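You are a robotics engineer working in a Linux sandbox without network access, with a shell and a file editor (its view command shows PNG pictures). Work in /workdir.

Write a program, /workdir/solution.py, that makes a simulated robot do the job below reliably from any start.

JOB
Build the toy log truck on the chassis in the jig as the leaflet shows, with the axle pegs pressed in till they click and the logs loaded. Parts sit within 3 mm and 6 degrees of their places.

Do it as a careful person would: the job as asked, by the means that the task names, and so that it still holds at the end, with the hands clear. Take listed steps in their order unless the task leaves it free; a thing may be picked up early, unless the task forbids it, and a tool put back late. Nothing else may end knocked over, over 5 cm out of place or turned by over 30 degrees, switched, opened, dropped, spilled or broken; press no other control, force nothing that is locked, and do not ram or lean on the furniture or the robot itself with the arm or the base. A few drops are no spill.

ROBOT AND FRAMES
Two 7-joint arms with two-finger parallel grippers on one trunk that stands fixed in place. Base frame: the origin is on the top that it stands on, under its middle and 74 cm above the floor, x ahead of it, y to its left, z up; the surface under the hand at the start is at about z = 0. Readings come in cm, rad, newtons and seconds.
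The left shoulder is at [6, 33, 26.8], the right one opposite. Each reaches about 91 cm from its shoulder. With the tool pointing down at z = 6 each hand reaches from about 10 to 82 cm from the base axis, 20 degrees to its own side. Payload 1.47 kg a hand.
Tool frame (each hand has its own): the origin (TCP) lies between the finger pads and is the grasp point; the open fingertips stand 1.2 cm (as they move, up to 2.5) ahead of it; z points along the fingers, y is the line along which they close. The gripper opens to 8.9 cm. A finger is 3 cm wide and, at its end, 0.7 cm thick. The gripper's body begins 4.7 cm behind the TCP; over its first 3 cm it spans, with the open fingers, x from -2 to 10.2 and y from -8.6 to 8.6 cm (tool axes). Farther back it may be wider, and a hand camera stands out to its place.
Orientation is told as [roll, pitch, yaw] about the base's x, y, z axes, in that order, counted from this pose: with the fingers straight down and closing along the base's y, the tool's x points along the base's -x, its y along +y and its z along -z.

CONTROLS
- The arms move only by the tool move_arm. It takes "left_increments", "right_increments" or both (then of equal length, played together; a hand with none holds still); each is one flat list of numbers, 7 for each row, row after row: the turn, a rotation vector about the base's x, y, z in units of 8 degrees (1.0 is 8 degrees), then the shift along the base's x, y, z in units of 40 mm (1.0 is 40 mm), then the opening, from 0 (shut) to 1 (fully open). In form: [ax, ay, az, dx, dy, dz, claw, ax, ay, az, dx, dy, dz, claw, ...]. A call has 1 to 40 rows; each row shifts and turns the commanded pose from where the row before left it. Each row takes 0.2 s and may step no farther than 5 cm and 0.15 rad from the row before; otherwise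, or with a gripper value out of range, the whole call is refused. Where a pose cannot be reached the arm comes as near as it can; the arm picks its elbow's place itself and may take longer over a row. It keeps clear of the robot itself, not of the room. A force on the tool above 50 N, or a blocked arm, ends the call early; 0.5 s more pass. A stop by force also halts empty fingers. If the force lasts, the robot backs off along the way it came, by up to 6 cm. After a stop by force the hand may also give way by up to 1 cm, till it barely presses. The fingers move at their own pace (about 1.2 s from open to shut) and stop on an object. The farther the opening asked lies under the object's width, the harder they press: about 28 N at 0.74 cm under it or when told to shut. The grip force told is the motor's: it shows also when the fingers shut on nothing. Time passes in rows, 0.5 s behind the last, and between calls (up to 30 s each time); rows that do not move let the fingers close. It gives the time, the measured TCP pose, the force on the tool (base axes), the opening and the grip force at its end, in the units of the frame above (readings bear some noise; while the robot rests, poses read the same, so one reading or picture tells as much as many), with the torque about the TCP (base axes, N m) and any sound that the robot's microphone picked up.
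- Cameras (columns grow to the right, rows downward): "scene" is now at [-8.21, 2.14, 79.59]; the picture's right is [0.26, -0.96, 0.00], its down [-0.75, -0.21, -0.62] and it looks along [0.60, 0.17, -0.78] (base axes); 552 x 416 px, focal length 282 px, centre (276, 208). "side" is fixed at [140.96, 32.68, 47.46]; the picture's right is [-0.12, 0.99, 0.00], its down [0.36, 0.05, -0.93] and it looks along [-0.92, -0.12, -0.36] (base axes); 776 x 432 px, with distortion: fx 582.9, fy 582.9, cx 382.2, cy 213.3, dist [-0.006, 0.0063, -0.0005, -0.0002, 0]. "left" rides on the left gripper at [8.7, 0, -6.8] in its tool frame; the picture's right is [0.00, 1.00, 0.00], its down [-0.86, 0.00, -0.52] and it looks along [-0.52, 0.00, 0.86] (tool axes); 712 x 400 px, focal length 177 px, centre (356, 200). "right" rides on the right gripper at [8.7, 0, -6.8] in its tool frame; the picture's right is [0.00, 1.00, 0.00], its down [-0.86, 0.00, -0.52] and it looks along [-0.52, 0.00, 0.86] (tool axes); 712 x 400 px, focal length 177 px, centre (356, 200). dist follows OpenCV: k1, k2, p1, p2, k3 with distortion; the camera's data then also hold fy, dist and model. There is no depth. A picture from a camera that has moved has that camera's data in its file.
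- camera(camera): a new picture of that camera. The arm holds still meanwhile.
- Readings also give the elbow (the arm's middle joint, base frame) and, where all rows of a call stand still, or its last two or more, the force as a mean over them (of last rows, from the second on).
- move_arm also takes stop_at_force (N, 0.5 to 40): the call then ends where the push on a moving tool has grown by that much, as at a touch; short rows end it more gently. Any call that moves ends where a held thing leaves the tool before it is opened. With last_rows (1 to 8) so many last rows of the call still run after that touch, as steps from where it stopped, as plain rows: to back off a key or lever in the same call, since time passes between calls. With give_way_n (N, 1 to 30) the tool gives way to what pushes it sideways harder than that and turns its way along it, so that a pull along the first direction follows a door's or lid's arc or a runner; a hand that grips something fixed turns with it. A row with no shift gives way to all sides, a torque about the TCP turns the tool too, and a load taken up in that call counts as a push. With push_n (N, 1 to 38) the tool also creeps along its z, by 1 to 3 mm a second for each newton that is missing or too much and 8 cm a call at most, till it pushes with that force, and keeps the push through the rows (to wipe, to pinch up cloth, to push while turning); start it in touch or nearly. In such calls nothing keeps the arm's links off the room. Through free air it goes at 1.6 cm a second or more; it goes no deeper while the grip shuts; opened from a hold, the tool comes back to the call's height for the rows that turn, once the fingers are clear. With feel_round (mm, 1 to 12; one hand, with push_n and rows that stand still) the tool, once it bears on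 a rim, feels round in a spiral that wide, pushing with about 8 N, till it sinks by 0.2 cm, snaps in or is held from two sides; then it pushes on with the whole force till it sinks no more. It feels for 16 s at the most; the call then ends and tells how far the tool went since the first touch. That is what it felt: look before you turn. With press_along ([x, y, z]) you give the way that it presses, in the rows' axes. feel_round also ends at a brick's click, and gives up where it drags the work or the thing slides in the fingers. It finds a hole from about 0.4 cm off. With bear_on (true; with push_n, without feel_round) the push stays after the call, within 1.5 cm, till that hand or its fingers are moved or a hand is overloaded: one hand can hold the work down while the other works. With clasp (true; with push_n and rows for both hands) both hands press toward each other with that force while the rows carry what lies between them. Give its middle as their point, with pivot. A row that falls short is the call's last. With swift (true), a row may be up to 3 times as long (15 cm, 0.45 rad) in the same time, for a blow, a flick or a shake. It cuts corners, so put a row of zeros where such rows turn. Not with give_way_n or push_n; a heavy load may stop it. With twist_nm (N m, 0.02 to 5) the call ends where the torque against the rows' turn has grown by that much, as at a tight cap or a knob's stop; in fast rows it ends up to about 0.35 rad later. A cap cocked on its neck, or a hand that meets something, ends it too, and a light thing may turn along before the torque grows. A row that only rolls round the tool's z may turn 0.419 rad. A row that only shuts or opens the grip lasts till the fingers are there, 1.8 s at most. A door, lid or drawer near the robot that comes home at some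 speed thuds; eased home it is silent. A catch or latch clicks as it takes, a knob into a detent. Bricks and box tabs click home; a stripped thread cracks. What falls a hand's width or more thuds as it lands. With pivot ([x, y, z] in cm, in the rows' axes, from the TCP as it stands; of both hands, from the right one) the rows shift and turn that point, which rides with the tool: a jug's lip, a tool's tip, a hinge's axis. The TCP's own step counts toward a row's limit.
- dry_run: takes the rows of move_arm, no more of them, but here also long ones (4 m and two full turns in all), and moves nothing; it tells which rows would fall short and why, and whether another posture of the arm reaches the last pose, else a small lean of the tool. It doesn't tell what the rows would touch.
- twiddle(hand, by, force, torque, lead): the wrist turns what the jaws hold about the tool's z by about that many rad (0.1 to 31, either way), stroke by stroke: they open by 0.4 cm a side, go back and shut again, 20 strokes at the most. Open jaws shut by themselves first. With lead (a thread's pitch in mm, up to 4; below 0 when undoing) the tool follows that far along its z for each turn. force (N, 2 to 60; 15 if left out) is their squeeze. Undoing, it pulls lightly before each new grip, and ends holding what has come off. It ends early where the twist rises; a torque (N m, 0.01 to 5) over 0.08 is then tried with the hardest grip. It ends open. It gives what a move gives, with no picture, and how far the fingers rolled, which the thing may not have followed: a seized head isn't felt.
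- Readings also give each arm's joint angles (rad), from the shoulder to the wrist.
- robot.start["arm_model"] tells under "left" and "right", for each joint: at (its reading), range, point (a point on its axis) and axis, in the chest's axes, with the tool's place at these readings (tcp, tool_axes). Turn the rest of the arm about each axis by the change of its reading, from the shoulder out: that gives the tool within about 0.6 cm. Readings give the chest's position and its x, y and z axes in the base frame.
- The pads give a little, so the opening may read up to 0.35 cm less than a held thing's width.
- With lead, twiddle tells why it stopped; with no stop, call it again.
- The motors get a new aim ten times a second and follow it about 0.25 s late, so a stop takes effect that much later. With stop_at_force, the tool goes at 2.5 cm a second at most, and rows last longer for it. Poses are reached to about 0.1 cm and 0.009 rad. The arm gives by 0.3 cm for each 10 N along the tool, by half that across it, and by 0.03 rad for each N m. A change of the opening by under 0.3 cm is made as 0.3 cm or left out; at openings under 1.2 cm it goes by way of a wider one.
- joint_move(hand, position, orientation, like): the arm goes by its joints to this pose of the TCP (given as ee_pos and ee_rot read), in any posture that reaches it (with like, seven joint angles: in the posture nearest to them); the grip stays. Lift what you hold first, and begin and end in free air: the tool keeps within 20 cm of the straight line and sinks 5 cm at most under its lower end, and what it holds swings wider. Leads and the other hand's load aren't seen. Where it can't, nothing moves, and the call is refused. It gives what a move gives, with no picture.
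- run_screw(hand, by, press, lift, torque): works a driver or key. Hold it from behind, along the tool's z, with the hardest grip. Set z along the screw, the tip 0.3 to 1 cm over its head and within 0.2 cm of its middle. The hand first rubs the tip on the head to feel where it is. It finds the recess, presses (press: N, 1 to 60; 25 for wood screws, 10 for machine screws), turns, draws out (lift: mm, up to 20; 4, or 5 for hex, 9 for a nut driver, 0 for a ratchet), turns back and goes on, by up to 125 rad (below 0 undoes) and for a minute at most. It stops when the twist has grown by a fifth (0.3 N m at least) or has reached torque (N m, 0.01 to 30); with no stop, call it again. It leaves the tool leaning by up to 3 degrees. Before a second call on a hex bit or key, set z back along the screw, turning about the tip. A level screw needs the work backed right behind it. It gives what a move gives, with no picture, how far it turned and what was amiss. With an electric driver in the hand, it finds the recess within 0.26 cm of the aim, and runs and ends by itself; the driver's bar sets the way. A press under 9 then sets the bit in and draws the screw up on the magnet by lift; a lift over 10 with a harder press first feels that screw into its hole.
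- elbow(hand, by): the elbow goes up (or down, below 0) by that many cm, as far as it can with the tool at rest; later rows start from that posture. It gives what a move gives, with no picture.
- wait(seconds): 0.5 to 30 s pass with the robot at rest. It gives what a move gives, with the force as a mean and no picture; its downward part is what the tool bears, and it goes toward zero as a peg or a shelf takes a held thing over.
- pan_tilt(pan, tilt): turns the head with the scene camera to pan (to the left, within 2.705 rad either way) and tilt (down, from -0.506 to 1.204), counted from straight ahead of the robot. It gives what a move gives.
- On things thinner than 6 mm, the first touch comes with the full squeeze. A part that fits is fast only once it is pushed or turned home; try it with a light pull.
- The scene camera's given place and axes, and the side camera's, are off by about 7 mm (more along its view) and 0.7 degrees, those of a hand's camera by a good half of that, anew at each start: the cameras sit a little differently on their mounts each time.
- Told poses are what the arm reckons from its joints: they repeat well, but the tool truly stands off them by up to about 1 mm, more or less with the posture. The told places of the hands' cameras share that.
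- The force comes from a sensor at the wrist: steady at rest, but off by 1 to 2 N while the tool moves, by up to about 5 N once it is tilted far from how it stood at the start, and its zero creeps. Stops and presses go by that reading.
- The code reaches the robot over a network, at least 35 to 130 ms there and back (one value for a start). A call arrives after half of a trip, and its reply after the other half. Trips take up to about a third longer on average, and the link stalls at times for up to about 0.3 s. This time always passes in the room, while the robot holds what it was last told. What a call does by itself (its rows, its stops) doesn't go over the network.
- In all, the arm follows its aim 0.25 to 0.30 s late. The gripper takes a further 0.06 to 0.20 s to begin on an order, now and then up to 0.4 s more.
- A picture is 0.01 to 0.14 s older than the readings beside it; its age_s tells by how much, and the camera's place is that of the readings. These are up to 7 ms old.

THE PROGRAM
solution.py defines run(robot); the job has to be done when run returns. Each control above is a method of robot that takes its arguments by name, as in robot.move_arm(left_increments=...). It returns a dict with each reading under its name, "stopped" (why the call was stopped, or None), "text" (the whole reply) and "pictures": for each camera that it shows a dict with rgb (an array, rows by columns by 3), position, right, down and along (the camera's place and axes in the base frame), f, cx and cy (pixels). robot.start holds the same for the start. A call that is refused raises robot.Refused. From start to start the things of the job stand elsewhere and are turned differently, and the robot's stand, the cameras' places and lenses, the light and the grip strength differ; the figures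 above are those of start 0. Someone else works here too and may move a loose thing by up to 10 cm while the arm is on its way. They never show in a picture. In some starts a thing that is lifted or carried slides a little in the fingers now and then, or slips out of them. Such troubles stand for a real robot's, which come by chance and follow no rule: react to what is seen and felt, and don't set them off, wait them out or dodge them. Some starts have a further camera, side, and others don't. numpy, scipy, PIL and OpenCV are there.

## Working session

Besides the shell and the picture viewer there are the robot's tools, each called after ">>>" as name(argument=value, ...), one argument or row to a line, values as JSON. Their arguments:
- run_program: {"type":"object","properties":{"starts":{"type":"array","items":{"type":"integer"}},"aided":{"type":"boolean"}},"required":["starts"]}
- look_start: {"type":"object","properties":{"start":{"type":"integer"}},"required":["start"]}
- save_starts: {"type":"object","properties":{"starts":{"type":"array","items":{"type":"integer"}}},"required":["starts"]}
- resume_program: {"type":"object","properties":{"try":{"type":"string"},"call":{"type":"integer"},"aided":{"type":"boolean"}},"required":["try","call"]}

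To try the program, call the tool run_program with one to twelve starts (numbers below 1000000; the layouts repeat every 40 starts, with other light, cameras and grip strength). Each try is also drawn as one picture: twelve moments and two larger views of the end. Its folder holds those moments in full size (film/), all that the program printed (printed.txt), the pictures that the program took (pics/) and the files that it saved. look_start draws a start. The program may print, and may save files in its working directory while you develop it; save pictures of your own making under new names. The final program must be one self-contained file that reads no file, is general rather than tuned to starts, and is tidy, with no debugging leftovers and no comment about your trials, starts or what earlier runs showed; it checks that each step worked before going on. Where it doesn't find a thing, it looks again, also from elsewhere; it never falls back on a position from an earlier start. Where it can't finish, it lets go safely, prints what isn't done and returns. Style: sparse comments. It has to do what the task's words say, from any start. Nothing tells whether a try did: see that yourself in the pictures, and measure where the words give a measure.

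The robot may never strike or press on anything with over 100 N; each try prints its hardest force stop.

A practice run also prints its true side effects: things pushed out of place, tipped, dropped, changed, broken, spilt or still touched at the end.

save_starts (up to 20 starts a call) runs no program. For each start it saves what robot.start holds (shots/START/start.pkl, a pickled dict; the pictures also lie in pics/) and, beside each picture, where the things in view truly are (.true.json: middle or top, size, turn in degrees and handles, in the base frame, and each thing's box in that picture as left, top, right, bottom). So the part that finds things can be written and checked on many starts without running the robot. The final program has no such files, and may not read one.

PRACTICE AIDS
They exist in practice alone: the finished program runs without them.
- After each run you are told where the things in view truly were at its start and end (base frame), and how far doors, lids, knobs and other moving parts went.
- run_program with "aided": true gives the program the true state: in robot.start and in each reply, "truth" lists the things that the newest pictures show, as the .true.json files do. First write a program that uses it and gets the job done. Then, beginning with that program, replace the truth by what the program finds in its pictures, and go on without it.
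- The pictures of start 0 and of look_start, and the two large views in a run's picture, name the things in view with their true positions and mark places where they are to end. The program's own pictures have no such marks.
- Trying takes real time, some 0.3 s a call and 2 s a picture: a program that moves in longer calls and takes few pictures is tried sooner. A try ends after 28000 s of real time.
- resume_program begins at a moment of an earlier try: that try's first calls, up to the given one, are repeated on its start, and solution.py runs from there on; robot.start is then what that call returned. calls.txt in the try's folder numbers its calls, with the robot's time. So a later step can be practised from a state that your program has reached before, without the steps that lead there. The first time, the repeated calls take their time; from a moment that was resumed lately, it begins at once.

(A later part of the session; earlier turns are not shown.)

```bash
cd /workdir && cat dev/d_find.py dev/e_arm.py dev/z_debug.py
```

```text
def rough_jig(pictures):
    """The jig's pose in the base frame to a centimetre or two, from the colours on the bench."""
    xs, ys = np.meshgrid(np.arange(-30.0, 140), np.arange(-100.0, 110), indexing='ij')
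    total, count = np.zeros(xs.shape), np.zeros(xs.shape)
    for view in map(View, pictures):
        pixels, depth = view.project(np.dstack([xs, ys, np.full(xs.shape, 3.0)]))
        colour = view.sample(pixels, cv2.GaussianBlur(view.rgb, None, 0.8))
        seen = view.shows(pixels, depth) & (colour.max(-1) > 45)
        light, warmth, _ = np.moveaxis(tone(colour), -1, 0)
        grey = np.median(warmth[seen & (light >= np.percentile(light[seen], 75))])
        total += np.clip(warmth - grey, -0.6, 0.6) * seen
        count += seen
    bench = (total / np.maximum(count, 1)).astype(np.float32)
    plan = np.zeros((91, 91, 2), np.float32)
    for (x0, x1), (y0, y1), warmth in (((-23, 17), (-38, 38), 0), ((-19, 14), (-35, 35), -0.35),
                                       ((-10, 10), (-4, 4), 0.7), ((-12, -2), (25, 31), 0.1),
                                       ((2, 13), (27, 29), 0.2)):
        plan[45 + x0:46 + x1, 45 + y0:46 + y1] = warmth, 1
    best = (-1.0, None)
    for yaw in range(0, 360, 3):
        warmth, mask = cv2.split(cv2.warpAffine(plan, cv2.getRotationMatrix2D((45, 45), yaw, 1), (91, 91)))
        board, warmth = np.minimum(warmth, 0), warmth - mask * warmth.sum() / mask.sum()
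        mean, square, match, blue = (cv2.matchTemplate(a, b, cv2.TM_CCORR) for a, b in (
            (bench, mask), (bench ** 2, mask), (bench, warmth), (np.clip(bench / -0.25, 0, 1), board / board.sum())))
        match *= blue / np.sqrt(np.maximum(square - mean ** 2 / mask.sum(), 0.005 * mask.sum())) / norm(warmth)
        i, j = np.unravel_index(match.argmax(), match.shape)
        if match[i, j] > best[0]:
            best = match[i, j], pose((xs[i + 45, 0], ys[0, j + 45], 0), about(Z, yaw))
    if best[0] < 0.08:
        raise Setback('the board is not in sight')
    return best[1]



class Evidence:
    """For each pixel of a view, how much more it looks like a kind of part than like what should be there."""

    def __init__(self, view, solids, kind):
        size, eye = view.size // 2, view.eye[:3, 3]
        rays = view.rays(2 * np.dstack(np.meshgrid(*map(np.arange, size))).reshape(-1, 2) + 0.5)
        depth, paint, normal = cast(solids, eye, rays)
        expected = tone(looks(paint, normal))
        tint = tone(cv2.resize(view.rgb, tuple(size), interpolation=cv2.INTER_AREA)).reshape(-1, 3) - expected
        by_board = (np.abs(eye + depth[:, None] * rays - (-2.5, 0, 0)) < (35, 40, 10)).all(1)
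        tints = {name: np.median(tint[own], axis=0) for name in ('table', 'floor', 'board', 'chassis')
                 for own in [by_board & (paint == PAINTS.index(name))] if own.sum() > 200}
        usual = np.median(list(tints.values()) or [np.zeros(3)], axis=0)
        expected += np.array([tints.get(name, usual) for name in PAINTS])[paint]
        depth[paint >= PAINTS.index('finger')] = 0
        expected, depth = (cv2.resize(a.reshape(*size[::-1], -1).astype(np.float32), tuple(view.size),
                                      interpolation=cv2.INTER_NEAREST) for a in (expected, depth))
        tones = tone(view.rgb)

        def unlike(colours):
            light, warmth, green = np.moveaxis(tones - np.array(colours, np.float32), -1, 0)
            return ((light / np.where(light < 0, 0.55, 0.3)) ** 2 + (warmth / 0.13) ** 2 + (green / 0.12) ** 2).min(0)
        behind = unlike([np.roll(expected, by, axis=(0, 1)) for by in ((0, 0), (0, 2), (0, -2), (2, 0), (-2, 0))])
        own = unlike([[[tone(0.85 * np.array(PAINT[kind])) + usual + (0, warmer, 0)]] for warmer in (-0.08, 0.08, 0.24)])
        self.view, self.depth = view, depth
        self.image = (np.tanh((np.minimum(behind, 9) - own) / 3) * (depth > 0)).astype(np.float32)

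    def votes(self, points, image=None):
        """From -1 to 1 for each point, and whether the view can show it."""
        pixels, depth = self.view.project(points)
        shown = self.view.shows(pixels, depth) & (self.view.sample(pixels, self.depth) > depth - 0.4)
        return self.view.sample(pixels, self.image if image is None else image) * shown, shown


def likely_places(evidence, kind, xs, ys, count):
    """Places where the views agree on a blot of the part's colour and size, the best first."""
    step = BULK[kind] / 2 + 0.15
    grid = np.stack(np.meshgrid(np.arange(*xs, step), np.arange(*ys, step), np.arange(BULK[kind], 9, step),
                                indexing='ij'), -1).reshape(len(np.arange(*xs, step)), -1, 3)
    total, views = 0, 0
    for e in evidence:
        blur = BULK[kind] * e.view.f[0] / e.view.eye[2, 3]
        marks = np.maximum(e.image, 0)
        blots = gaussian_filter(marks, 0.6 * blur) - gaussian_filter(marks, 4 * blur)
        votes, shown = e.votes(grid, blots)
        total, views = total + np.sqrt(np.maximum(votes, 0)), views + shown
    field, grid = (total / (views + 1) - 0.012 * grid[..., 2]).ravel(), grid.reshape(-1, 3)
    places = []
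    while len(places) < count and field.max() > 0.22:
        places.append(grid[field.argmax()])
        field[norm(grid - places[-1], axis=1) < 2 + 3 * BULK[kind]] = 0
    return places


@functools.lru_cache(None)
def skin(kind):
    """Points spread evenly over a part, with their normals, and its middle."""
    corners = part_points(kind)
    middle, dice = (corners.min(0) + corners.max(0)) / 2, np.random.default_rng(0)
    shape, radius = placed(SHAPES[kind], pose(1000 * Z - middle)), norm(corners - middle, axis=1).max()
    found = []
    for way in unit(dice.normal(size=(150, 3))):
        rays = unit(dice.uniform(-radius, radius, (60, 3)) - 200 * way)
        depth, paint, normal = cast(shape, 1000 * Z + 200 * way, rays)
        found.append(np.hstack([200 * way + depth[:, None] * rays, normal])[paint == PAINTS.index(kind)])
    found = dice.permutation(np.vstack(found))[:300]
    return found[:, :3], found[:, 3:], middle


def attitudes(kind):
    if kind == 'cab':
        faces = [np.eye(3)] + [about(axis, a) for axis, a in ((X, 90), (X, -90), (Y, 90), (Y, -90), (X, 180))]
    else:
        faces = [about(Y, tilt) for tilt in (0, 30, 60, 90, 90, 120, 180)]
    return np.array([about(Z, yaw) @ face for face in faces for yaw in range(0, 360, 15)])


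def cover(evidence, kind, poses):
    """The mean evidence within a part's outlines, for each of some poses."""
    points, normals, middle = skin(kind)
    turns = poses[:, :3, :3].transpose(0, 2, 1)
    at, facing = poses[:, None, :3, 3] + (points + middle) @ turns, normals @ turns
    return 2 * np.mean([e.votes(at)[0] * np.abs((facing * unit(at - e.view.eye[:3, 3])).sum(-1))
                        for e in evidence], axis=(0, 2))


def likely_poses(evidence, kind, place, room):
    """Resting poses near a place in which a part would explain the most, the best first."""
    points, _, middle = skin(kind)

    def score(poses):
        at = poses[:, None, :3, 3] + points[:100] @ poses[:, :3, :3].transpose(0, 2, 1)
        lowest = room.gaps(at.reshape(-1, 3), 1.5).reshape(len(at), -1).min(1)
        return cover(evidence, kind, poses @ pose(-middle)) - 0.15 * np.maximum(np.abs(lowest) - 0.15, 0)

    poses, dice = np.array([pose(place, turn) for turn in attitudes(kind)]), np.random.default_rng(0)
    scores = score(poses)
    for round_, spread in enumerate(np.geomspace(1.2, 0.15, 130)):
        if round_ in (35, 70):
            poses, scores = (a[np.argsort(-scores)[:len(a) * 6 // 10]] for a in (poses, scores))
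        moved = poses.copy()
        moved[:, :3, 3] += dice.normal(0, 0.8 * spread, (len(poses), 3))
        moved[:, :3, :3] = rot(dice.normal(0, 0.2 * spread * (round_ > 15), (len(poses), 3))) @ poses[:, :3, :3]
        new = score(moved)
        poses[new > scores], scores = moved[new > scores], np.maximum(new, scores)
    found = []
    for T in poses[np.argsort(-scores)[:(scores > 0).sum()]] @ pose(-middle):
        if not any(near(kind, T, other, 0.8, 12) for other in found):
            found.append(T)
    return found



# ---------------------------------------------------------------- the arm

DOWN = np.diag([-1.0, 1.0, -1.0])
FULL_WIDTH = 8.88


class Arm:
    """One arm. Its poses are given in `frame`, which is the jig's once that is known."""

    def __init__(self, robot, hand):
        start, model = robot.start, robot.start['arm_model'][hand]
        joints = np.array(model['point'])
        wrist = np.array(model['tool_axes']) @ (model['tcp'] - joints[5])
        self.robot, self.hand, self.frame = robot, hand, np.eye(4)
        self.shoulder = start['chest position'] + joints[1] @ np.array(start['chest axes'])
        self.side = np.sign(self.shoulder[1])
        self.upper, self.fore = norm(joints[3] - joints[1]), norm(joints[5] - joints[3])
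        self.kink = np.radians(angle(model['axis'][4], joints[3] - joints[5]))
        self.crank, self.length, self.longest = norm(wrist[:2]), wrist[2], 0.985
        self.read(start)
        self.aim, self.opening = self.told, FULL_WIDTH
        self.camera = inv(self.told) @ View(start['pictures'][hand]).eye

    def read(self, reply):
        def own(name):
            return reply[f'{self.hand}_{name}']
        self.told = pose(own('ee_pos'), Rotation.from_euler('xyz', own('ee_rot')).as_matrix() @ DOWN)
        self.force = np.array(own('force')) @ self.frame[:3, :3]
        self.width, self.squeeze, self.joints = own('width'), own('grasp_force'), own('joint angles')
        self.clicked = any(sound in str(reply.get('heard')) for sound in ('snap', 'click'))
        fell_short = any('out of reach' in name for name in reply)
        if fell_short and self.strain(self.pose)[0] > 0.96:
            self.longest = min(self.longest, self.strain(self.pose)[0] - 0.005)
        self.stopped = reply['stopped'] or fell_short
        if self.stopped:
            self.aim = self.told

    @property
    def pose(self):
        return inv(self.frame) @ self.told

    @property
    def target(self):
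        return inv(self.frame) @ self.aim

    def from_shoulder(self, place):
        return place - apply(inv(self.frame), self.shoulder)

    def posture(self, place, axis):
        """With the elbow up: the arm's stretch, the wrist's bend, and the tool's x when the wrist isn't twisted."""
        to = self.from_shoulder(place - self.length * axis)
        level = unit(to * (1, 1, 0))
        reach = norm(to - self.crank * square_to(axis, to), axis=-1)
        ahead = unit(to - self.crank * square_to(axis, level))
        up = square_to(ahead, Z)
        cosine = (self.fore ** 2 + reach ** 2 - self.upper ** 2) / (2 * self.fore * reach)
        dip = self.kink + np.arccos(np.clip(cosine, -1, 1))
        forearm = ahead * np.cos(dip)[..., None] - up * np.sin(dip)[..., None]
        bend = np.arctan2(-dot(axis, up), dot(axis, ahead)) - dip + 0.3 * np.abs(dot(axis, np.cross(up, ahead)))
        return reach / (self.upper + self.fore), bend, square_to(axis, forearm + 0.25 * level)

    def strain(self, T):
        stretch, bend, straight = self.posture(T[..., :3, 3], T[..., :3, 2])
        return stretch, bend, np.arctan2(-dot(straight, T[..., :3, 1]), dot(straight, T[..., :3, 0]))

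    def cramped(self, T):
        """Whether the hand or the wrist would come so near the shoulder that the arm may meet itself."""
        ends = [self.from_shoulder(T[..., :3, 3] - back * T[..., :3, 2]) for back in (0, self.length)]
        return norm(np.array(ends)[..., :2], axis=-1).min(0) < 22

    def within_reach(self, T):
        """The pose, drawn toward the shoulder as far as is needed to leave the arm some slack."""
        inward = -0.5 * unit(self.from_shoulder(T[:3, 3]) * (1, 1, 0))
        for _ in range(30):
            if self.strain(T)[0] < self.longest - 0.012:
                break
            T = shifted(T, inward)
        return T

    def raised(self, T, height):
        return self.within_reach(shifted(T, Z * max(height - T[2, 3], 0)))

    def crooked(self, by):
        """Whether the upper arm has rolled by so much, or the wrist has turned over."""
        return abs(self.joints[2]) > by or abs(self.joints[4]) > 2 or self.joints[5] < 0

    def between(self, a, b):
        """Poses from a to b along which the wrist keeps off its end stops."""
        first, last = self.strain(a)[2], self.strain(b)[2]
        turn = abs(last - first) + np.radians(angle(a[:3, 2], b[:3, 2]))
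        count = int(max(norm(b[:3, 3] - a[:3, 3]) / 3.8, turn / 0.13)) + 1
        path = []
        for s in np.arange(1, count + 1) / count:
            place, axis = a[:3, 3] + s * (b - a)[:3, 3], unit(a[:3, 2] + s * (b - a)[:3, 2])
            x = rot(axis * (first + s * (last - first))) @ self.posture(place, axis)[2]
            path.append(pose(place, np.column_stack([x, np.cross(axis, x), axis])))
        return path

    def rows(self, path, pace):
        rows, here = [], self.aim
        for T in path:
            step = offset(self.frame @ T, here)
            if rows and norm(step) < 1e-3:
                continue
            count = int(max(norm(step[:3]) / pace, norm(step[3:]) / min(0.145, pace / 8))) + 1
            rows += [[*step[3:] / count / np.radians(8), *step[:3] / count / 4, self.opening / FULL_WIDTH]] * count
            here = self.frame @ T
        return np.array(rows), here

    def play(self, rows, **options):
        for first in range(0, len(rows), 40):
            increments = {f'{self.hand}_increments': np.ravel(rows[first:first + 40]).tolist()}
            self.read(self.robot.move_arm(**increments, **options))
            if self.stopped:
                return False
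        return True

    def move(self, path, pace=4.0, touch=None):
        """Follows the poses; tells whether it got to the end without a stop."""
        rows, self.aim = self.rows(path, pace)
        return self.play(rows, **({'stop_at_force': touch} if touch else {}))

    def grip(self, opening):
        self.opening = float(np.clip(opening, 0, FULL_WIDTH))
        self.play(np.array([[0, 0, 0, 0, 0, 0, self.opening / FULL_WIDTH]]))

    def settle(self, T, within, turns=2):
        """Moves the aim till the measured place is that of T, within so much along each axis."""
        for _ in range(turns):
            error = offset(T, self.pose)[:3]
            if (np.abs(error) < within).all():
                break
            self.move([shifted(self.target, np.clip(0.8 * error, -0.3, 0.3))])

    def park(self):
        """Goes up and out to its own side."""
        up = self.raised(self.target, 38)
        place = apply(inv(self.frame), [*self.shoulder[:2] + (26, 14 * self.side), 40])
        self.move([up, pose(place, up[:3, :3])])

    def swing(self, T, wrist=None):
        """Goes by the joints to a pose, with the elbow up and the last three joints near `wrist`."""
        aim = self.frame @ T
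        x, y, _ = aim[:3, 3] - self.length * aim[:3, 2] - self.shoulder
        turn = Rotation.from_matrix(aim[:3, :3] @ DOWN).as_euler('xyz')
        like = np.r_[-self.side * np.arctan2(y, x), 0, 0, 1.5, wrist or (0, 1.5, -self.side * self.strain(T)[2])]
        reply = self.robot.joint_move(hand=self.hand, position=aim[:3, 3].tolist(), orientation=turn.tolist(),
                                      like=like.tolist())
        self.aim = aim
        self.read(reply)


import pickle, time, traceback, os
np.set_printoptions(precision=2, suppress=True, linewidth=200)
class Logger:
    def __init__(s, robot):
        s.robot=robot; s.start=robot.start; s.Refused=robot.Refused; s.n=-1;s.f=open('log.pkl','wb');s.add(('start',{},s.pack(robot.start))); s.truth=robot.start.get('truth'); s.t=0
        s.out=open('notes.txt','w')
    def pack(s,r):
        r=dict(r)
        if r.get('pictures'): r['pictures']={k:{**v,'rgb':cv2.imencode('.png',np.array(v['rgb']))[1]} for k,v in r['pictures'].items()}
        return r
    def say(s,*a): print(f'[{s.n} {s.t:.0f}s]',*a,file=s.out,flush=True)
    def __getattr__(s,name):
        def call(**k):
            try: r=getattr(s.robot,name)(**k)
            except s.Refused as e:
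                s.add((name,k,{'refused':str(e)})); s.say('REFUSED',name,e); raise
            s.add((name,k,s.pack(r))); s.t=r.get('t',s.t)
            if r.get('truth'): s.truth=r['truth']
            if name!='camera':
                extra=[l for l in r['text'].split('\n') if l and not l.startswith(('left_','right_','chest','head pan','t:','left joints','stopped in row'))]
                extra=[l for l in extra if not l.startswith(('stops so far','right joints'))]
                if extra: s.say('TEXT',name,*extra)
                if r.get('stopped') and 'as much as was asked' not in r['stopped']: s.say('STOP',r['stopped'])
            return r
        return call
    def add(s,e): s.n+=1;pickle.dump(e,s.f);s.f.flush()
class Debug(Job):
    def note(s,tag,part,T,ref,value,view):
        r=s.robot;a=s.arm
        if T is None: return r.say(tag,f'{value:.2f}')
        d=offset(T,ref)
        if r.truth and part and view is not None:
            m=apply(T,skin(part.kind)[2]);own=[(apply(inv(s.jig),t['centre'])-m,t['tilt'],t['yaw']) for t in r.truth if part.kind in t['name'].replace('log truck','') and 'centre' in t]
            if own: e,tilt,yaw=min(own,key=lambda o:norm(o[0]));tag+=f' <{e[0]:.2f} {e[1]:.2f} {e[2]:.2f} t{tilt:.0f} y{yaw-45:.0f}>'
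        r.say(tag,part.kind if part else '-',d[:3],np.degrees(d[3:]).round(1),f'{value:.2f}',*(['F',a.force.round(1),'w',a.width] if view is None else ['jig',offset(inv(s.jig)@a.frame,np.eye(4))[:3],f'{view.support:.2f}']))
    def take(s,part,plan):
        start,grip,width=part.pose,plan.approach,plan.width;T=start@grip;st,bd,tw=s.arm.strain(T);pt=apply(inv(grip),plan.pinch)
        s.robot.say('TAKE',part.kind,start[:3,3],f'px {pt[0]:.2f} depth {finger_reach(width)-pt[2]:.2f} head {np.degrees(np.arctan2(T[1,0],T[0,0])):.0f} lean {np.degrees(np.arcsin(T[2,0])):.0f} roll {np.degrees(np.arcsin(T[2,1])):.0f} st {st:.2f} bend {bd:.2f} tw {np.degrees(tw):.0f} cost {plan.cost:.1f} w {width} room {plan.room}')
        super().take(part,plan)
    def calibrate(s,views):
        ok=super().calibrate(views)
        s.robot.say('JIG',s.jig[:3,3].round(2).tolist(),np.degrees(rotvec(s.jig)),'cam',s.arm.camera[:3,3],np.array([v.support for v in views]))
        return ok
    def overview(s):
        v=super().overview();s.robot.say('OVERVIEW',np.array([x.support for x in v]));return v
def run(robot):
    r=Logger(robot); t0=time.time()
    try:
        job=Debug(r)
        job.stand.note=lambda tag,p,T,ref,v,view:r.say(tag,T[:3,3],np.degrees(rotvec(T)),f'{v:.2f}')
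        job.build()
        job.finish()
        r.say('END',job.missing(),job.jig[:3,3].round(2).tolist(),np.degrees(rotvec(job.jig)))
    except Exception: r.say(traceback.format_exc());print(traceback.format_exc()[-200:])
    finally:
        import resource;r.say('real',round(time.time()-t0),'MB',resource.getrusage(0).ru_maxrss//1000)
```

```bash
cd /workdir && ls -d */ | tr '\n' ' '; ls tries | tail -20; cat tmp/m6.py; cat tmp/ev.sh; cat tmp/calls.py; cat dev/f_plan.py
```

```text
dev/ pics/ runs/ shots/ start0/ tmp/ import os
exec(open('/workdir/tmp/replay.py').read())
np.set_printoptions(precision=1,suppress=True,linewidth=200)
for run in sys.argv[1:]:
  log=rawlog(run);print(run)
  for i,(n,k,r) in enumerate(log):
    if 'right_ee_pos' in r and ('right_increments' in k or k.get('hand')=='right' or n=='pan_tilt') and (r['right_width']<3 or os.environ.get('ALL')):
        R=Rotation.from_euler('xyz',r['right_ee_rot']).as_matrix()@DOWN
        print(i,n[:4],np.array(r['right_ee_pos']),'F',np.array(r['right_force']),'Mtool',(np.array(r['right_wrist_torque'])@R).round(2).tolist(),r['right_width'],'tilt',round(np.degrees(np.arcsin(-R[2,0])),1),np.array(r['right_joint angles']),(r['stopped'] or '')[:17])
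#!/bin/sh
# events of a batch: tmp/ev.sh 008
for d in /workdir/runs/$1_start*; do echo "== $(basename $d) inserts: $(grep ' insert ' $d/notes.txt | sed 's/.* insert \(.\)[a-z]* .*\] \([-0-9.]*\) F.*/\1\2/' | awk '{v=substr($0,2)+0; if (v>=0.27) printf "%s ",$0}') $(grep real $d/notes.txt | cut -c1-22)"
grep -E "SLID|SETBACK|STOP|REFUSED|slid|Traceback|Error|TEXT|found|aside" $d/notes.txt | grep -v "heard: snap" | grep -vE "${2:-zzzz}" | sed 's/ jig \[.*//; s/  */ /g; s/(the readings.*//' | cut -c1-130 | awk '{k=$3$4$5$6$7; if (k!=p) print; p=k}' | head -${3:-14}; done
"""python3 tmp/calls.py RUN A B: readings of some calls, in the jig's frame"""
exec(open('/workdir/tmp/replay.py').read())
import re
np.set_printoptions(precision=2,suppress=True,linewidth=200)
def jig_of(run):
    l=[l for l in open(f'/workdir/runs/{run}/notes.txt') if 'JIG' in l][0];p=eval(re.search(r'JIG (\[.*?\])',l)[1]);return pose(p,about(Z,45))
def told(r): return pose(r['left_ee_pos'],Rotation.from_euler('xyz',r['left_ee_rot']).as_matrix()@DOWN)
if __name__=='__main__' and len(sys.argv)>3:
    run=sys.argv[1];log=rawlog(run);J=jig_of(run)
    for a,b in zip(sys.argv[2::2],sys.argv[3::2]):
      for i in range(int(a),int(b)+1):
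        n,k,r=log[i]
        if 'left_ee_pos' not in r: print(i,n);continue
        T=inv(J)@told(r);rows=np.reshape(k.get('left_increments',[]),(-1,7))
        print(i,n[:4],len(rows),T[:3,3],'z',T[:3,2],'F',(np.array(r['left_force'])@J[:3,:3]).round(1),'M',np.array(r['left_wrist_torque'])@J[:3,:3],'w',r['left_width'],r['left_grasp_force'],'ask',rows[-1:,6]*8.88,(r['stopped'] or '')[:30],r.get('heard') or '')
def show(run,calls,mark,half=45,s=4):
    "crops of the hand pictures of some calls round a place (jig frame)"
    import re
    log=rawlog(run);J=jig_of(run);l=[l for l in open(f'/workdir/runs/{run}/notes.txt') if 'JIG' in l][0];cam=NOM.copy();cam[:3,3]=[float(x) for x in re.search(r'cam \[(.*?)\]',l)[1].split()];ims=[];T=None
    for i,(n,k,r) in enumerate(log):
        if 'left_ee_pos' in r and n!='camera': T=told(r)
        if i in calls and n=='camera':
            p=r['pictures']['left'];p={**p,'rgb':cv2.imdecode(p['rgb'],1)};v=View(p);v.eye=inv(J)@T@cam;c=v.project(np.array(mark,float))[0].round().astype(int)
            c=np.clip(c,half,v.size-half);ims.append(draw(v,[],(*(c-half),*(c+half)),s,1))
    sheet(ims,len(ims))


# ---------------------------------------------------------------- planning

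# Where a part may be pinched: point, closing direction, width, and how little that is liked.
PINCHES = {'wheel': [((0, 0, 0), Y, 4.98, 0), ((1.7, 0, 0), Z, 1.4, 7)],
           'peg': [((0, 0, 0.45), Y, 1.46, 0), ((0, 0, -1.7), Y, 0.67, 5), ((0, 0, -1.15), Z, 4.5, 7)],
           'stake': [((0, 0, 3.1), Y, 1.18, 0), ((0, 0, 2.0), Y, 1.18, 1), ((0, 0, 0.8), Y, 1.18, 4),
                     ((0, 0, 1.6), Z, 5.4, 7)],
           'log': [((0, 0, s), Y, 2.18, abs(s) + 0.5 * s * s * (abs(s) > 2)) for s in (0, -1.5, 1.5, -3.2, 3.2)],
           'cab': [((-1.3, 0, 3.2), Y, 5.0, 0), ((-1.8, 0, 4.4), Y, 5.0, 0.5), ((1.5, 0, 1.5), Y, 5.0, 1.5),
                   ((-1.8, 0, 4.3), X, 4.2, 0.7), ((0, 0, 1.4), X, 7.8, 3),
                   ((-3.0, 0, 4.6), Y, 5.0, 3), ((-0.6, 0, 4.6), Y, 5.0, 2), ((2.9, 0, 1.7), Y, 5.0, 4),
                   ((-1.8, 1.5, 4.7), X, 4.2, 2.5), ((-1.8, -1.5, 4.7), X, 4.2, 2.5)]}
ROOM_TO_TAKE, ROOM_TO_TURN, ROOM_TO_LEAVE, LEAST_ROOM = 1.6, 3.8, 0.8, 0.6


def surface(solids, spacing):
    points = []
    for round_, T, size, _ in solids:
        def spread(half):
            return np.linspace(-half, half, int(2 * half / spacing) + 2)
        if round_:
            turns = np.linspace(0, 2 * np.pi, int(7 * size[:2].max() / spacing) + 6, endpoint=False)
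            own = [(r * np.cos(a), r * np.sin(a), z) for z in spread(size[2]) for a in turns
                   for r in [np.interp(z, (-size[2], size[2]), size[:2])]]
        else:
            own = np.array(list(itertools.product(*map(spread, size))))
            own = own[(np.abs(own) > size - 1e-6).any(1)]
        points.append(apply(T, own))
    return np.vstack(points)


@functools.lru_cache(None)
def hand_points(width):
    """Groups of points on the hand, fingertips first, each with the room that it needs."""
    shape = gripper(width)
    tips = [s for s in shape if s[2][0] < 1.6]
    return [(surface(tips, 0.45), 0.08), (surface([s for s in shape if s[2][0] > 1.6], 1.1), 0.4),
            (surface(WRIST, 1.8), 1.0)]


@functools.lru_cache(None)
def part_points(kind):
    return surface(SHAPES[kind], 0.8)


class Room:
    """Solids to keep clear of."""

    def __init__(self, solids):
        self.round = np.array([s[0] for s in solids])
        self.turn, self.centre = np.array([s[1][:3, :3] for s in solids]), np.array([s[1][:3, 3] for s in solids])
        self.size = np.array([[*[size[:2].max()] * 2, size[2]] if round_ else size for round_, _, size, _ in solids])
        self.span = (np.abs(self.turn) @ self.size[..., None])[..., 0]

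    def gaps(self, points, limit=2.5, bench=True):
        near = ((self.centre + self.span + limit > points.min(0))
                & (self.centre - self.span - limit < points.max(0))).all(1)
        gaps = np.minimum(points[:, 2], limit) if bench else np.full(len(points), float(limit))
        for round_, turn, centre, size in zip(self.round[near], self.turn[near], self.centre[near], self.size[near]):
            x, y, z = np.abs(turn.T @ (points - centre).T)
            out = (np.hypot(x, y) - size[0], z - size[2]) if round_ else (x - size[0], y - size[1], z - size[2])
            gaps = np.minimum(gaps, np.sqrt(sum(np.maximum(o, 0) ** 2 for o in out)) + np.minimum(np.max(out, 0), 0))
        return gaps

    def spare(self, groups, path, enough=0.3):
        """The least room left over when groups of points go through some poses."""
        least = enough
        for points, need in groups:
            for T in path:
                least = min(least, self.gaps(apply(T, points), need + enough).min() - need)
                if least < 0:
                    return least
        return least


@functools.lru_cache(None)
def grips(kind):
    """Tool poses in the part's frame, with their widths, pinched points and costs."""
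    found, deepest = [], 0.9 if kind == 'log' else 1.15
    for (point, closing, width, cost), pitch, side, across, depth in itertools.product(
            PINCHES[kind], range(0, 360 if kind == 'cab' else 181, 15), SIDES,
            (0, -0.6, 0.6, -0.95, 0.95, -1.2, 1.2), (0.35, 0.45, 0.75, deepest)):
        if closing[2] and pitch or depth < 0.4 and width > 0.8 and not closing[2]:
            continue
        y, z = side * closing, -X if closing[2] else about(closing, pitch) @ -Z
        x = np.cross(y, z)
        G = pose(point - across * x - (finger_reach(width) - depth) * z, np.column_stack([x, y, z]))
        shallow = 15 * (deepest - depth) if kind == 'log' else 2 * (deepest - depth) ** 2
        found.append((G, width, point, cost + across ** 2 + shallow))
    return tuple(map(np.array, zip(*found)))


def alike(kind, T):
    """Poses in which a part looks as it does at T."""
    if kind == 'cab':
        return [T]
    axis = T[:3, 2]
    x = square_to(axis, Z if abs(axis[2]) < 0.9 else X)
    T = pose(T[:3, 3], np.column_stack([x, np.cross(axis, x), axis]))
    flips = (0, 180) if kind in ('wheel', 'log') else (0,)
    return [T @ pose(turn=about(X, flip) @ about(Z, roll)) for flip in flips for roll in range(0, 360, 15)]


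def way_out(tool):
    """Upward, between the planes of the finger pads."""
    return square_to(tool[:3, 1], Z)


def awkwardness(arm, tools):
    stretch, bend, twist = arm.strain(tools)
    lean = np.degrees(np.arccos(np.clip(-tools[..., 2, 2], -1, 1)))
    roll = np.degrees(np.arcsin(np.abs(tools[..., 2, 1]).clip(0, 1)))
    strains = (lean / 30, roll / 25, np.abs(twist) / 2, (stretch - 0.9) / 0.04, (0.32 - stretch) / 0.06,
               (0.4 - bend) / 0.2)
    possible = (lean < 68) & (roll < 40) & (np.abs(twist) < 2.7) & (bend > 0) & (stretch > 0.215) & (stretch < arm.longest)
    return np.where(possible, sum(np.maximum(s, 0) ** 2 for s in strains), np.inf)


class Station:
    """The tool poses that the grips lead to at the poses where a part is taken or left."""

    def __init__(self, arm, kind, options, held, widths, solids, room, lying=None):
        self.kind, self.held, self.widths, self.room, self.lying = kind, held, widths, room, lying
        self.poses, extra = map(np.array, zip(*[(S, cost) for T, cost in options for S in alike(kind, T)]))
        self.others = Room(solids)
        self.cost = np.full((len(held), len(self.poses)), np.inf, np.float32)
        self.checked = np.zeros(self.cost.shape, bool)
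        corners = [np.column_stack([np.full(len(held), x), side * (widths / 2 + 0.7), finger_reach(widths)])
                   for x, side in itertools.product((-1.5, 1.5), SIDES)]
        for batch in np.array_split(np.arange(len(self.poses)), len(self.poses) // 50 + 1):
            g, k = np.nonzero(held[:, :3, 2] @ self.poses[batch, 2, :3].T < -0.35)
            k = batch[k]
            for corner in corners:
                if len(g):
                    tips = np.einsum('nij,nj->ni', held[:, :3, :3], corner) + held[:, :3, 3]
                    tips = np.einsum('nij,nj->ni', self.poses[k, :3, :3], tips[g]) + self.poses[k, :3, 3]
                    clear = self.others.gaps(tips, 0.1) > 0.08
                    g, k = g[clear], k[clear]
            self.cost[g, k] = awkwardness(arm, self.poses[k] @ held[g]) + extra[k]

    def check(self, g, k):
        tool, width = self.poses[k] @ self.held[g], self.widths[g]
        wide = hand_points(min(width + self.room, FULL_WIDTH))
        path = [shifted(tool, s * way_out(tool)) for s in (0, 0.8, 2, 4)]
        spare = self.others.spare(hand_points(width)[:1], path[:1])
        if spare >= 0:
            spare = min(spare, self.others.spare(wide, path))
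        own = placed(SHAPES[self.kind], self.poses[k] if self.lying is None else self.lying)
        if spare >= 0 and len(self.held) > 1 and Room(own).spare(wide, path[:3], 0.0) < 0:
            spare = -1
        self.checked[g, k] = True
        self.cost[g, k] += np.inf if spare < 0 else 5 * (0.3 - spare)


def cheapest(stations, costs, patience=2500, limit=np.inf):
    """The least cost of a grip that is clear at all stations, that grip, and the pose chosen at each."""
    total = costs + sum(s.cost.min(1) for s in stations)
    for _ in range(patience):
        g = total.argmin()
        if total[g] >= limit:
            break
        chosen = [s.cost[g].argmin() for s in stations]
        open_ = [(s, k) for s, k in zip(stations, chosen) if not s.checked[g, k]]
        if not open_:
            return total[g], g, chosen
        open_[-1][0].check(g, open_[-1][1])
        total[g] = costs[g] + sum(s.cost[g].min() for s in stations)
    return Nonels: cannot access 'tries': No such file or directory
```

```bash
cd /workdir && export OMP_NUM_THREADS=1 OPENBLAS_NUM_THREADS=1; ls runs | grep -E "^(017|018|019|020|021)"; df -h . | tail -1; python3 tmp/m6.py 021_start90464* 2>&1 | tail -3;  for d in runs/021_* runs/019_*; do ALL=1 timeout 100 python3 tmp/m6.py $(basename $d) | cut -c1-190 | tail -9; grep " stand " $d/notes.txt; done
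```

```text
018_start10
018_start24
019_start130
019_start144
019_start50
019_start64
021_start144
021_start90290
021_start90464
/dev/vda        252G  8.8G   73G  11% /
444 move [ 45.1 -31.5  39.7] F [ 0.1  0.3 -1.7] Mtool [-0.61, 0.02, -0.08] 2.62 tilt 4.8 [-0.6 -0.1 -0.1  2.3  1.3  1.9 -0.5] 
445 move [ 31.5 -14.5  26.7] F [-0.3  0.5 -1.4] Mtool [-0.68, 0.02, -0.07] 2.62 tilt 5.1 [-0.4 -0.1  0.2  2.7  1.2  1.8 -0.9] 
446 move [ 31.4 -14.5  25.5] F [-0.4 -0.3 -0.6] Mtool [-0.28, -0.01, 0.09] 2.62 tilt 5.3 [-0.4 -0.1  0.2  2.7  1.2  1.8 -1. ] stopped in row 6 
727 pan_ [ 20.7 -69.2  40. ] F [-0.5 -0.5 -2.2] Mtool [-0.64, 0.0, -0.08] 2.64 tilt 5.1 [-1.3 -0.4 -0.5  2.5  1.4  1.5 -0.5] 
728 move [ 36.2 -23.4  39.8] F [-0.8 -0.7 -2.3] Mtool [-0.56, 0.21, -0.08] 2.64 tilt 4.9 [-0.6 -0.4  0.1  2.5  1.3  2.  -0.5] 
729 move [ 26.8 -22.1  26.8] F [-0.8 -0.5 -2.5] Mtool [-0.55, 0.23, -0.1] 2.64 tilt 4.9 [-0.7 -0.3  0.   2.8  1.   2.  -1. ] 
730 move [ 31.6 -22.1  18.9] F [-0.7 -0.5  0.1] Mtool [0.26, -0.02, 0.01] 2.64 tilt 18.7 [-0.6  0.1  0.1  2.7  1.1  1.7 -0.9] stopped in row 24
731 move [ 31.6 -22.1  18.9] F [-0.6 -0.5  0.3] Mtool [-0.01, 0.15, 0.01] 8.88 tilt 18.7 [-0.6  0.1  0.1  2.7  1.1  1.7 -0.9] 
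732 move [ 31.3 -30.1  30. ] F [-1.1 -0.5 -0.1] Mtool [0.08, 0.2, 0.01] 8.88 tilt 18.7 [-0.7 -0.1 -0.1  2.5  0.9  2.1 -0.7] 
733 join [ 31.3 -30.1  42. ] F [-0.8 -0.7  0.6] Mtool [-0.09, -0.11, 0.03] 8.88 tilt -0.1 [-1.5 -1.2  0.6  2.   0.6  2.2  2.2] 
734 move [ 27.  -12.6  42. ] F [-0.3 -0.1  0.2] Mtool [-0.03, -0.04, 0.04] 8.88 tilt -0.0 [-1.4 -1.4  0.5  1.8  0.9  2.5  2.6] 
736 move [ 32.1 -47.1  40. ] F [ 0.  -0.8  0.3] Mtool [-0.11, -0.02, 0.05] 8.88 tilt -0.1 [-1.7 -0.9  0.6  2.   0.5  1.8  2. ] 
[4 10s] stand [35.79  4.22 24.05] [ 2.97 11.37 -4.48] 0.94
[735 1285s] stand [31.82 -2.59 20.42] [-0.03 18.66  0.17] 0.93
611 pan_ [ -5.7 -66.5  39.8] F [ 0.5 -0.4 -0.7] Mtool [-0.81, 0.02, -0.07] 2.64 tilt 4.9 [-1.5  0.3 -1.1  1.9  1.2  2.4 -0.7] 
612 move [ 34.  -56.7  39.8] F [ 0.6  0.5 -1.1] Mtool [-0.79, -0.04, -0.12] 2.64 tilt 4.8 [-0.8  0.2 -0.5  1.9  1.1  2.4 -0.7] 
613 move [ 33.5 -37.2  26.7] F [ 0.8  0.9 -0.4] Mtool [-0.88, -0.07, -0.17] 2.59 tilt 4.9 [-0.6  0.2 -0.3  2.2  0.8  2.2 -1.1] 
614 move [ 38.2 -36.7  19. ] F [0.5 1.  0.8] Mtool [-0.46, -0.08, -0.19] 2.59 tilt 18.7 [-0.5  0.5 -0.3  2.1  0.9  2.1 -0.9] stopped in row 24
615 move [ 38.2 -36.6  19. ] F [0.7 1.2 2.2] Mtool [-0.36, -0.06, -0.03] 8.88 tilt 18.8 [-0.5  0.5 -0.3  2.1  0.9  2.1 -0.9] 
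616 move [ 38.9 -44.6  30.2] F [0.7 1.2 2.3] Mtool [-0.37, -0.03, -0.02] 8.88 tilt 18.8 [-0.6  0.4 -0.3  1.8  0.9  2.4 -0.7] 
617 join [ 38.9 -44.7  41.9] F [-0.1  0.1  1.9] Mtool [0.0, -0.04, -0.03] 8.88 tilt -0.1 [-2.  -1.   0.8  1.8  0.7  2.   2. ] 
618 move [ 32.7 -27.6  42. ] F [ 0.  -0.1  1.8] Mtool [-0.04, -0.03, -0.03] 8.88 tilt 0.2 [-1.7 -1.3  0.6  1.9  0.7  2.3  2.1] 
620 move [ 32.  -47.1  40. ] F [-0.2  0.   1.6] Mtool [-0.02, -0.05, -0.03] 8.88 tilt 0.1 [-1.9 -1.   0.7  2.   0.6  1.9  1.8] 
[4 9s] stand [ 36.45 -17.58  20.52] [-0.45 18.16  2.26] 0.95
[619 974s] stand [ 35.61 -16.77  20.49] [-1.65 18.09  9.13] 0.96
443 pan_ [ 21.4 -68.7  40.1] F [ 2.3  0.2 -2.2] Mtool [-0.54, 0.14, 0.02] 2.62 tilt 5.0 [-1.3 -0.5 -0.5  2.6  1.4  1.5 -0.5] 
444 move [ 45.1 -31.5  39.7] F [ 0.1  0.3 -1.7] Mtool [-0.61, 0.02, -0.08] 2.62 tilt 4.8 [-0.6 -0.1 -0.1  2.3  1.3  1.9 -0.5] 
445 move [ 31.5 -14.5  26.7] F [-0.3  0.5 -1.4] Mtool [-0.68, 0.02, -0.07] 2.62 tilt 5.1 [-0.4 -0.1  0.2  2.7  1.2  1.8 -0.9] 
446 move [ 31.4 -14.5  25.5] F [-0.4 -0.3 -0.6] Mtool [-0.28, -0.01, 0.09] 2.62 tilt 5.3 [-0.4 -0.1  0.2  2.7  1.2  1.8 -1. ] stopped in row 6 
447 move [ 31.4 -14.5  25.5] F [-0.2  0.3 -0.5] Mtool [-0.09, -0.01, -0.02] 8.9 tilt 4.9 [-0.4 -0.1  0.2  2.7  1.2  1.8 -1. ] 
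448 move [ 32.8 -22.4  36.6] F [-0.4  0.3 -1.6] Mtool [-0.02, 0.04, -0.04] 8.9 tilt 4.8 [-0.5 -0.2  0.   2.5  1.1  2.1 -0.7] 
449 join [ 32.9 -22.4  42. ] F [0.4 0.1 0.5] Mtool [0.01, 0.06, -0.02] 8.9 tilt -0.1 [-1.5 -1.2  0.6  1.9  0.8  2.2  2.5] 
450 move [29.9 -5.  41.9] F [0.5 0.2 1. ] Mtool [0.02, 0.09, -0.01] 8.9 tilt -0.1 [-1.3 -1.3  0.6  1.7  1.   2.4  2.7] 
452 move [ 31.9 -47.   40. ] F [0.4 0.4 0.6] Mtool [0.06, 0.08, -0.02] 8.9 tilt -0.1 [-1.6 -0.8  0.6  2.   0.4  1.8  1.9] 
[4 10s] stand [35.79  4.29 24.25] [ 3.28 11.57 -5.31] 0.97
[451 662s] stand [31.11  5.01 19.1 ] [-1.68 16.41 16.76] 0.36
476 move [ 37.4 -37.1  30.7] F [ 0.7 -0.1 -3.3] Mtool [-0.47, 0.03, -0.14] 2.64 tilt 19.1 [-0.6  0.2 -0.2  2.2  0.9  2.2 -0.6] 
477 move [ 37.  -37.1  22.7] F [ 0.7 -0.3 -3.2] Mtool [-0.48, 0.04, -0.14] 2.64 tilt 19.1 [-0.6  0.3 -0.2  2.2  0.9  2.1 -0.8] 
478 move [ 36.7 -37.2  18.8] F [ 1.3 -0.7 -0.8] Mtool [-0.16, -0.08, -0.13] 2.64 tilt 18.9 [-0.6  0.4 -0.2  2.2  0.9  2.  -0.9] stopped in row 10
479 move [ 36.7 -37.2  18.8] F [ 0.9 -0.2 -0.8] Mtool [0.05, -0.16, -0.0] 8.88 tilt 19.1 [-0.6  0.4 -0.2  2.2  0.9  2.  -0.9] 
480 move [ 36.7 -45.2  29.8] F [ 0.6 -0.3 -0.7] Mtool [0.07, -0.13, -0.0] 8.88 tilt 19.1 [-0.7  0.4 -0.3  1.9  0.8  2.3 -0.7] 
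481 move [ 36.7 -45.1  42. ] F [ 0.8 -0.2 -0.9] Mtool [0.09, -0.16, 0.01] 8.88 tilt 19.1 [-0.7  0.2 -0.3  1.8  1.   2.5 -0.4] 
482 join [ 31.8 -27.7  42. ] F [ 0.3 -0.1 -0.3] Mtool [-0.02, 0.04, -0.0] 8.88 tilt 0.2 [-1.2 -1.1  0.6  2.   0.6  2.   2.5] 
483 move [ 31.8 -27.7  42. ] F [ 0.4 -0.3 -0.3] Mtool [-0.04, 0.04, 0.0] 8.88 tilt 0.2 [-1.2 -1.1  0.6  2.   0.6  2.   2.5] 
485 move [ 32.1 -46.9  40. ] F [ 0.3 -0.3 -0.8] Mtool [-0.03, 0.03, -0.01] 8.88 tilt 0.2 [-1.4 -0.7  0.5  2.   0.4  1.7  2.2] 
[4 10s] stand [ 36.28 -17.51  20.85] [-0.39 18.28  1.87] 0.96
[484 748s] stand [ 36.55 -17.33  20.92] [-0.22 18.16  1.51] 0.97
40 move [ 36.2 -14.8  30.8] F [-0.3 -0.4 -2.5] Mtool [-0.51, 0.24, -0.15] 2.69 tilt 19.0 [-0.5 -0.4  0.3  2.7  1.5  1.8 -0.5] 
41 move [ 35.9 -14.8  22.9] F [-0.3 -1.9  1.9] Mtool [0.16, 0.04, -0.32] 2.64 tilt 18.6 [-0.5 -0.1  0.3  2.7  1.4  1.7 -0.8] 
42 move [ 35.7 -14.9  22.3] F [-0.8 -1.  -0.8] Mtool [-0.16, 0.11, -0.2] 2.64 tilt 18.3 [-0.5 -0.   0.3  2.7  1.4  1.7 -0.8] stopped in row 4 
43 move [ 35.7 -14.9  22.3] F [-0.3 -0.4 -0.2] Mtool [0.04, 0.05, -0.0] 8.83 tilt 18.4 [-0.5 -0.   0.3  2.7  1.4  1.7 -0.8] 
44 move [ 34.9 -22.8  33.1] F [-0.1  0.  -0.5] Mtool [0.08, 0.02, -0.01] 8.83 tilt 18.3 [-0.7 -0.3  0.1  2.6  1.2  2.  -0.5] 
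45 move [ 34.9 -22.8  42. ] F [-0.2 -0.4 -0.2] Mtool [0.05, 0.05, -0.01] 8.83 tilt 18.4 [-0.7 -0.5  0.1  2.6  1.3  2.1 -0.3] 
46 join [31.5 -5.  42. ] F [-0.2 -0.1  0.7] Mtool [-0.02, -0.04, 0.01] 8.83 tilt 0.0 [-0.3  1.2  2.4  1.7 -0.9  2.2 -1.3] 
47 move [31.4 -5.  41.9] F [-0.1 -0.3  0.5] Mtool [-0.05, -0.03, 0.01] 8.83 tilt 0.0 [-0.3  1.2  2.4  1.7 -0.9  2.2 -1.3] 
49 move [ 31.9 -47.   40. ] F [-0.1 -0.3  0.1] Mtool [-0.05, -0.04, 0.01] 8.83 tilt 0.1 [-1.3  1.6  2.8  1.9 -0.9  2.6 -2.1] 
[4 12s] stand [35.78  4.24 24.07] [ 2.96 11.37 -4.49] 0.94
[48 84s] stand [36.16  4.44 24.07] [ 2.67 11.4  -2.07] 0.95
502 move [ 39.1 -36.8  30.8] F [ 0.3 -0.3 -1.9] Mtool [-0.75, 0.15, -0.14] 2.68 tilt 18.9 [-0.5  0.2 -0.3  2.1  0.9  2.2 -0.6] 
503 move [ 38.7 -36.7  22.8] F [ 0.5  0.  -1.7] Mtool [-0.74, 0.12, -0.13] 2.68 tilt 18.9 [-0.5  0.4 -0.3  2.1  0.9  2.1 -0.8] 
504 move [ 38.4 -36.8  19.6] F [ 0.1 -0.1 -0.9] Mtool [-0.34, 0.02, 0.1] 2.68 tilt 19.8 [-0.5  0.5 -0.3  2.1  0.9  2.1 -0.9] stopped in row 9 
505 move [ 38.4 -36.8  19.6] F [0.3 0.2 0.5] Mtool [-0.16, -0.06, 0.0] 8.88 tilt 19.1 [-0.5  0.5 -0.3  2.1  0.9  2.1 -0.9] 
506 move [ 39.  -44.7  30.8] F [0.4 0.2 0.6] Mtool [-0.18, -0.05, 0.01] 8.88 tilt 19.2 [-0.6  0.4 -0.3  1.8  0.9  2.4 -0.7] 
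507 move [ 39.  -44.8  42. ] F [0.4 0.3 0.8] Mtool [-0.2, -0.07, 0.01] 8.88 tilt 19.2 [-0.6  0.3 -0.3  1.7  1.   2.5 -0.4] 
508 join [ 32.7 -27.7  41.9] F [ 0.2 -0.2 -0.3] Mtool [-0.01, 0.03, -0.02] 8.88 tilt 0.0 [-1.1 -1.   0.6  2.   0.5  2.   2.5] 
509 move [ 32.7 -27.7  42. ] F [ 0.1 -0.3 -0.3] Mtool [-0.04, 0.02, -0.02] 8.88 tilt 0.1 [-1.1 -1.   0.6  2.   0.5  2.   2.5] 
511 move [ 32. -47.  40.] F [ 0.1 -0.2 -0.1] Mtool [-0.03, 0.01, -0.01] 8.88 tilt -0.0 [-1.3 -0.7  0.5  2.1  0.3  1.7  2.2] 
[4 10s] stand [ 36.5  -17.64  20.72] [-0.41 18.25  2.26] 0.97
[510 754s] stand [ 36.86 -17.22  20.64] [-0.99 18.34  5.8 ] 0.98
429 move [ 38.5 -12.8  30.8] F [ 0.1 -0.3 -2.1] Mtool [-0.61, 0.19, -0.13] 2.65 tilt 19.1 [-0.3 -0.   0.1  2.4  1.3  1.8 -0.5] 
430 move [ 38.1 -12.8  22.8] F [ 0.2 -0.2 -2.4] Mtool [-0.56, 0.16, -0.13] 2.65 tilt 19.1 [-0.3  0.2  0.1  2.4  1.2  1.8 -0.7] 
431 move [ 38.1 -12.8  22.2] F [ 0.4 -0.3 -1.6] Mtool [-0.32, 0.04, -0.18] 2.65 tilt 18.8 [-0.2  0.2  0.1  2.4  1.2  1.8 -0.7] stopped in row 3 
432 move [ 38.1 -12.9  22.3] F [ 0.2 -0.1  0.1] Mtool [-0.04, -0.01, -0.0] 8.85 tilt 18.7 [-0.2  0.2  0.1  2.4  1.2  1.7 -0.7] 
433 move [ 39.9 -20.7  33.5] F [ 0.1 -0.3  0.2] Mtool [-0.03, 0.0, -0.0] 8.85 tilt 19.1 [-0.4  0.   0.   2.2  1.1  2.  -0.5] 
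434 move [ 39.9 -20.6  42. ] F [ 0.3 -0.3  0.1] Mtool [-0.02, -0.03, 0.0] 8.85 tilt 19.2 [-0.4 -0.1  0.   2.2  1.2  2.1 -0.3] 
435 join [30.9 -4.8 42.1] F [0.4 0.  0.3] Mtool [-0.02, 0.06, -0.01] 8.85 tilt -0.0 [-0.6  0.9  2.3  1.7 -0.7  2.  -1.8] 
436 move [30.9 -4.8 42. ] F [0.3 0.3 0.6] Mtool [0.04, 0.06, 0.0] 8.85 tilt -0.1 [-0.6  0.9  2.3  1.7 -0.7  2.  -1.8] 
438 move [ 32.1 -46.8  40. ] F [0.4 0.  0.6] Mtool [-0.01, 0.06, 0.0] 8.85 tilt -0.0 [-1.3  1.6  2.8  1.9 -0.9  2.6 -2.4] 
[4 11s] stand [36.43  4.1  24.39] [ 3.41 10.83 -5.3 ] 0.97
[437 674s] stand [32.45  5.84 23.93] [-1.09  9.82 16.42] 0.98
```

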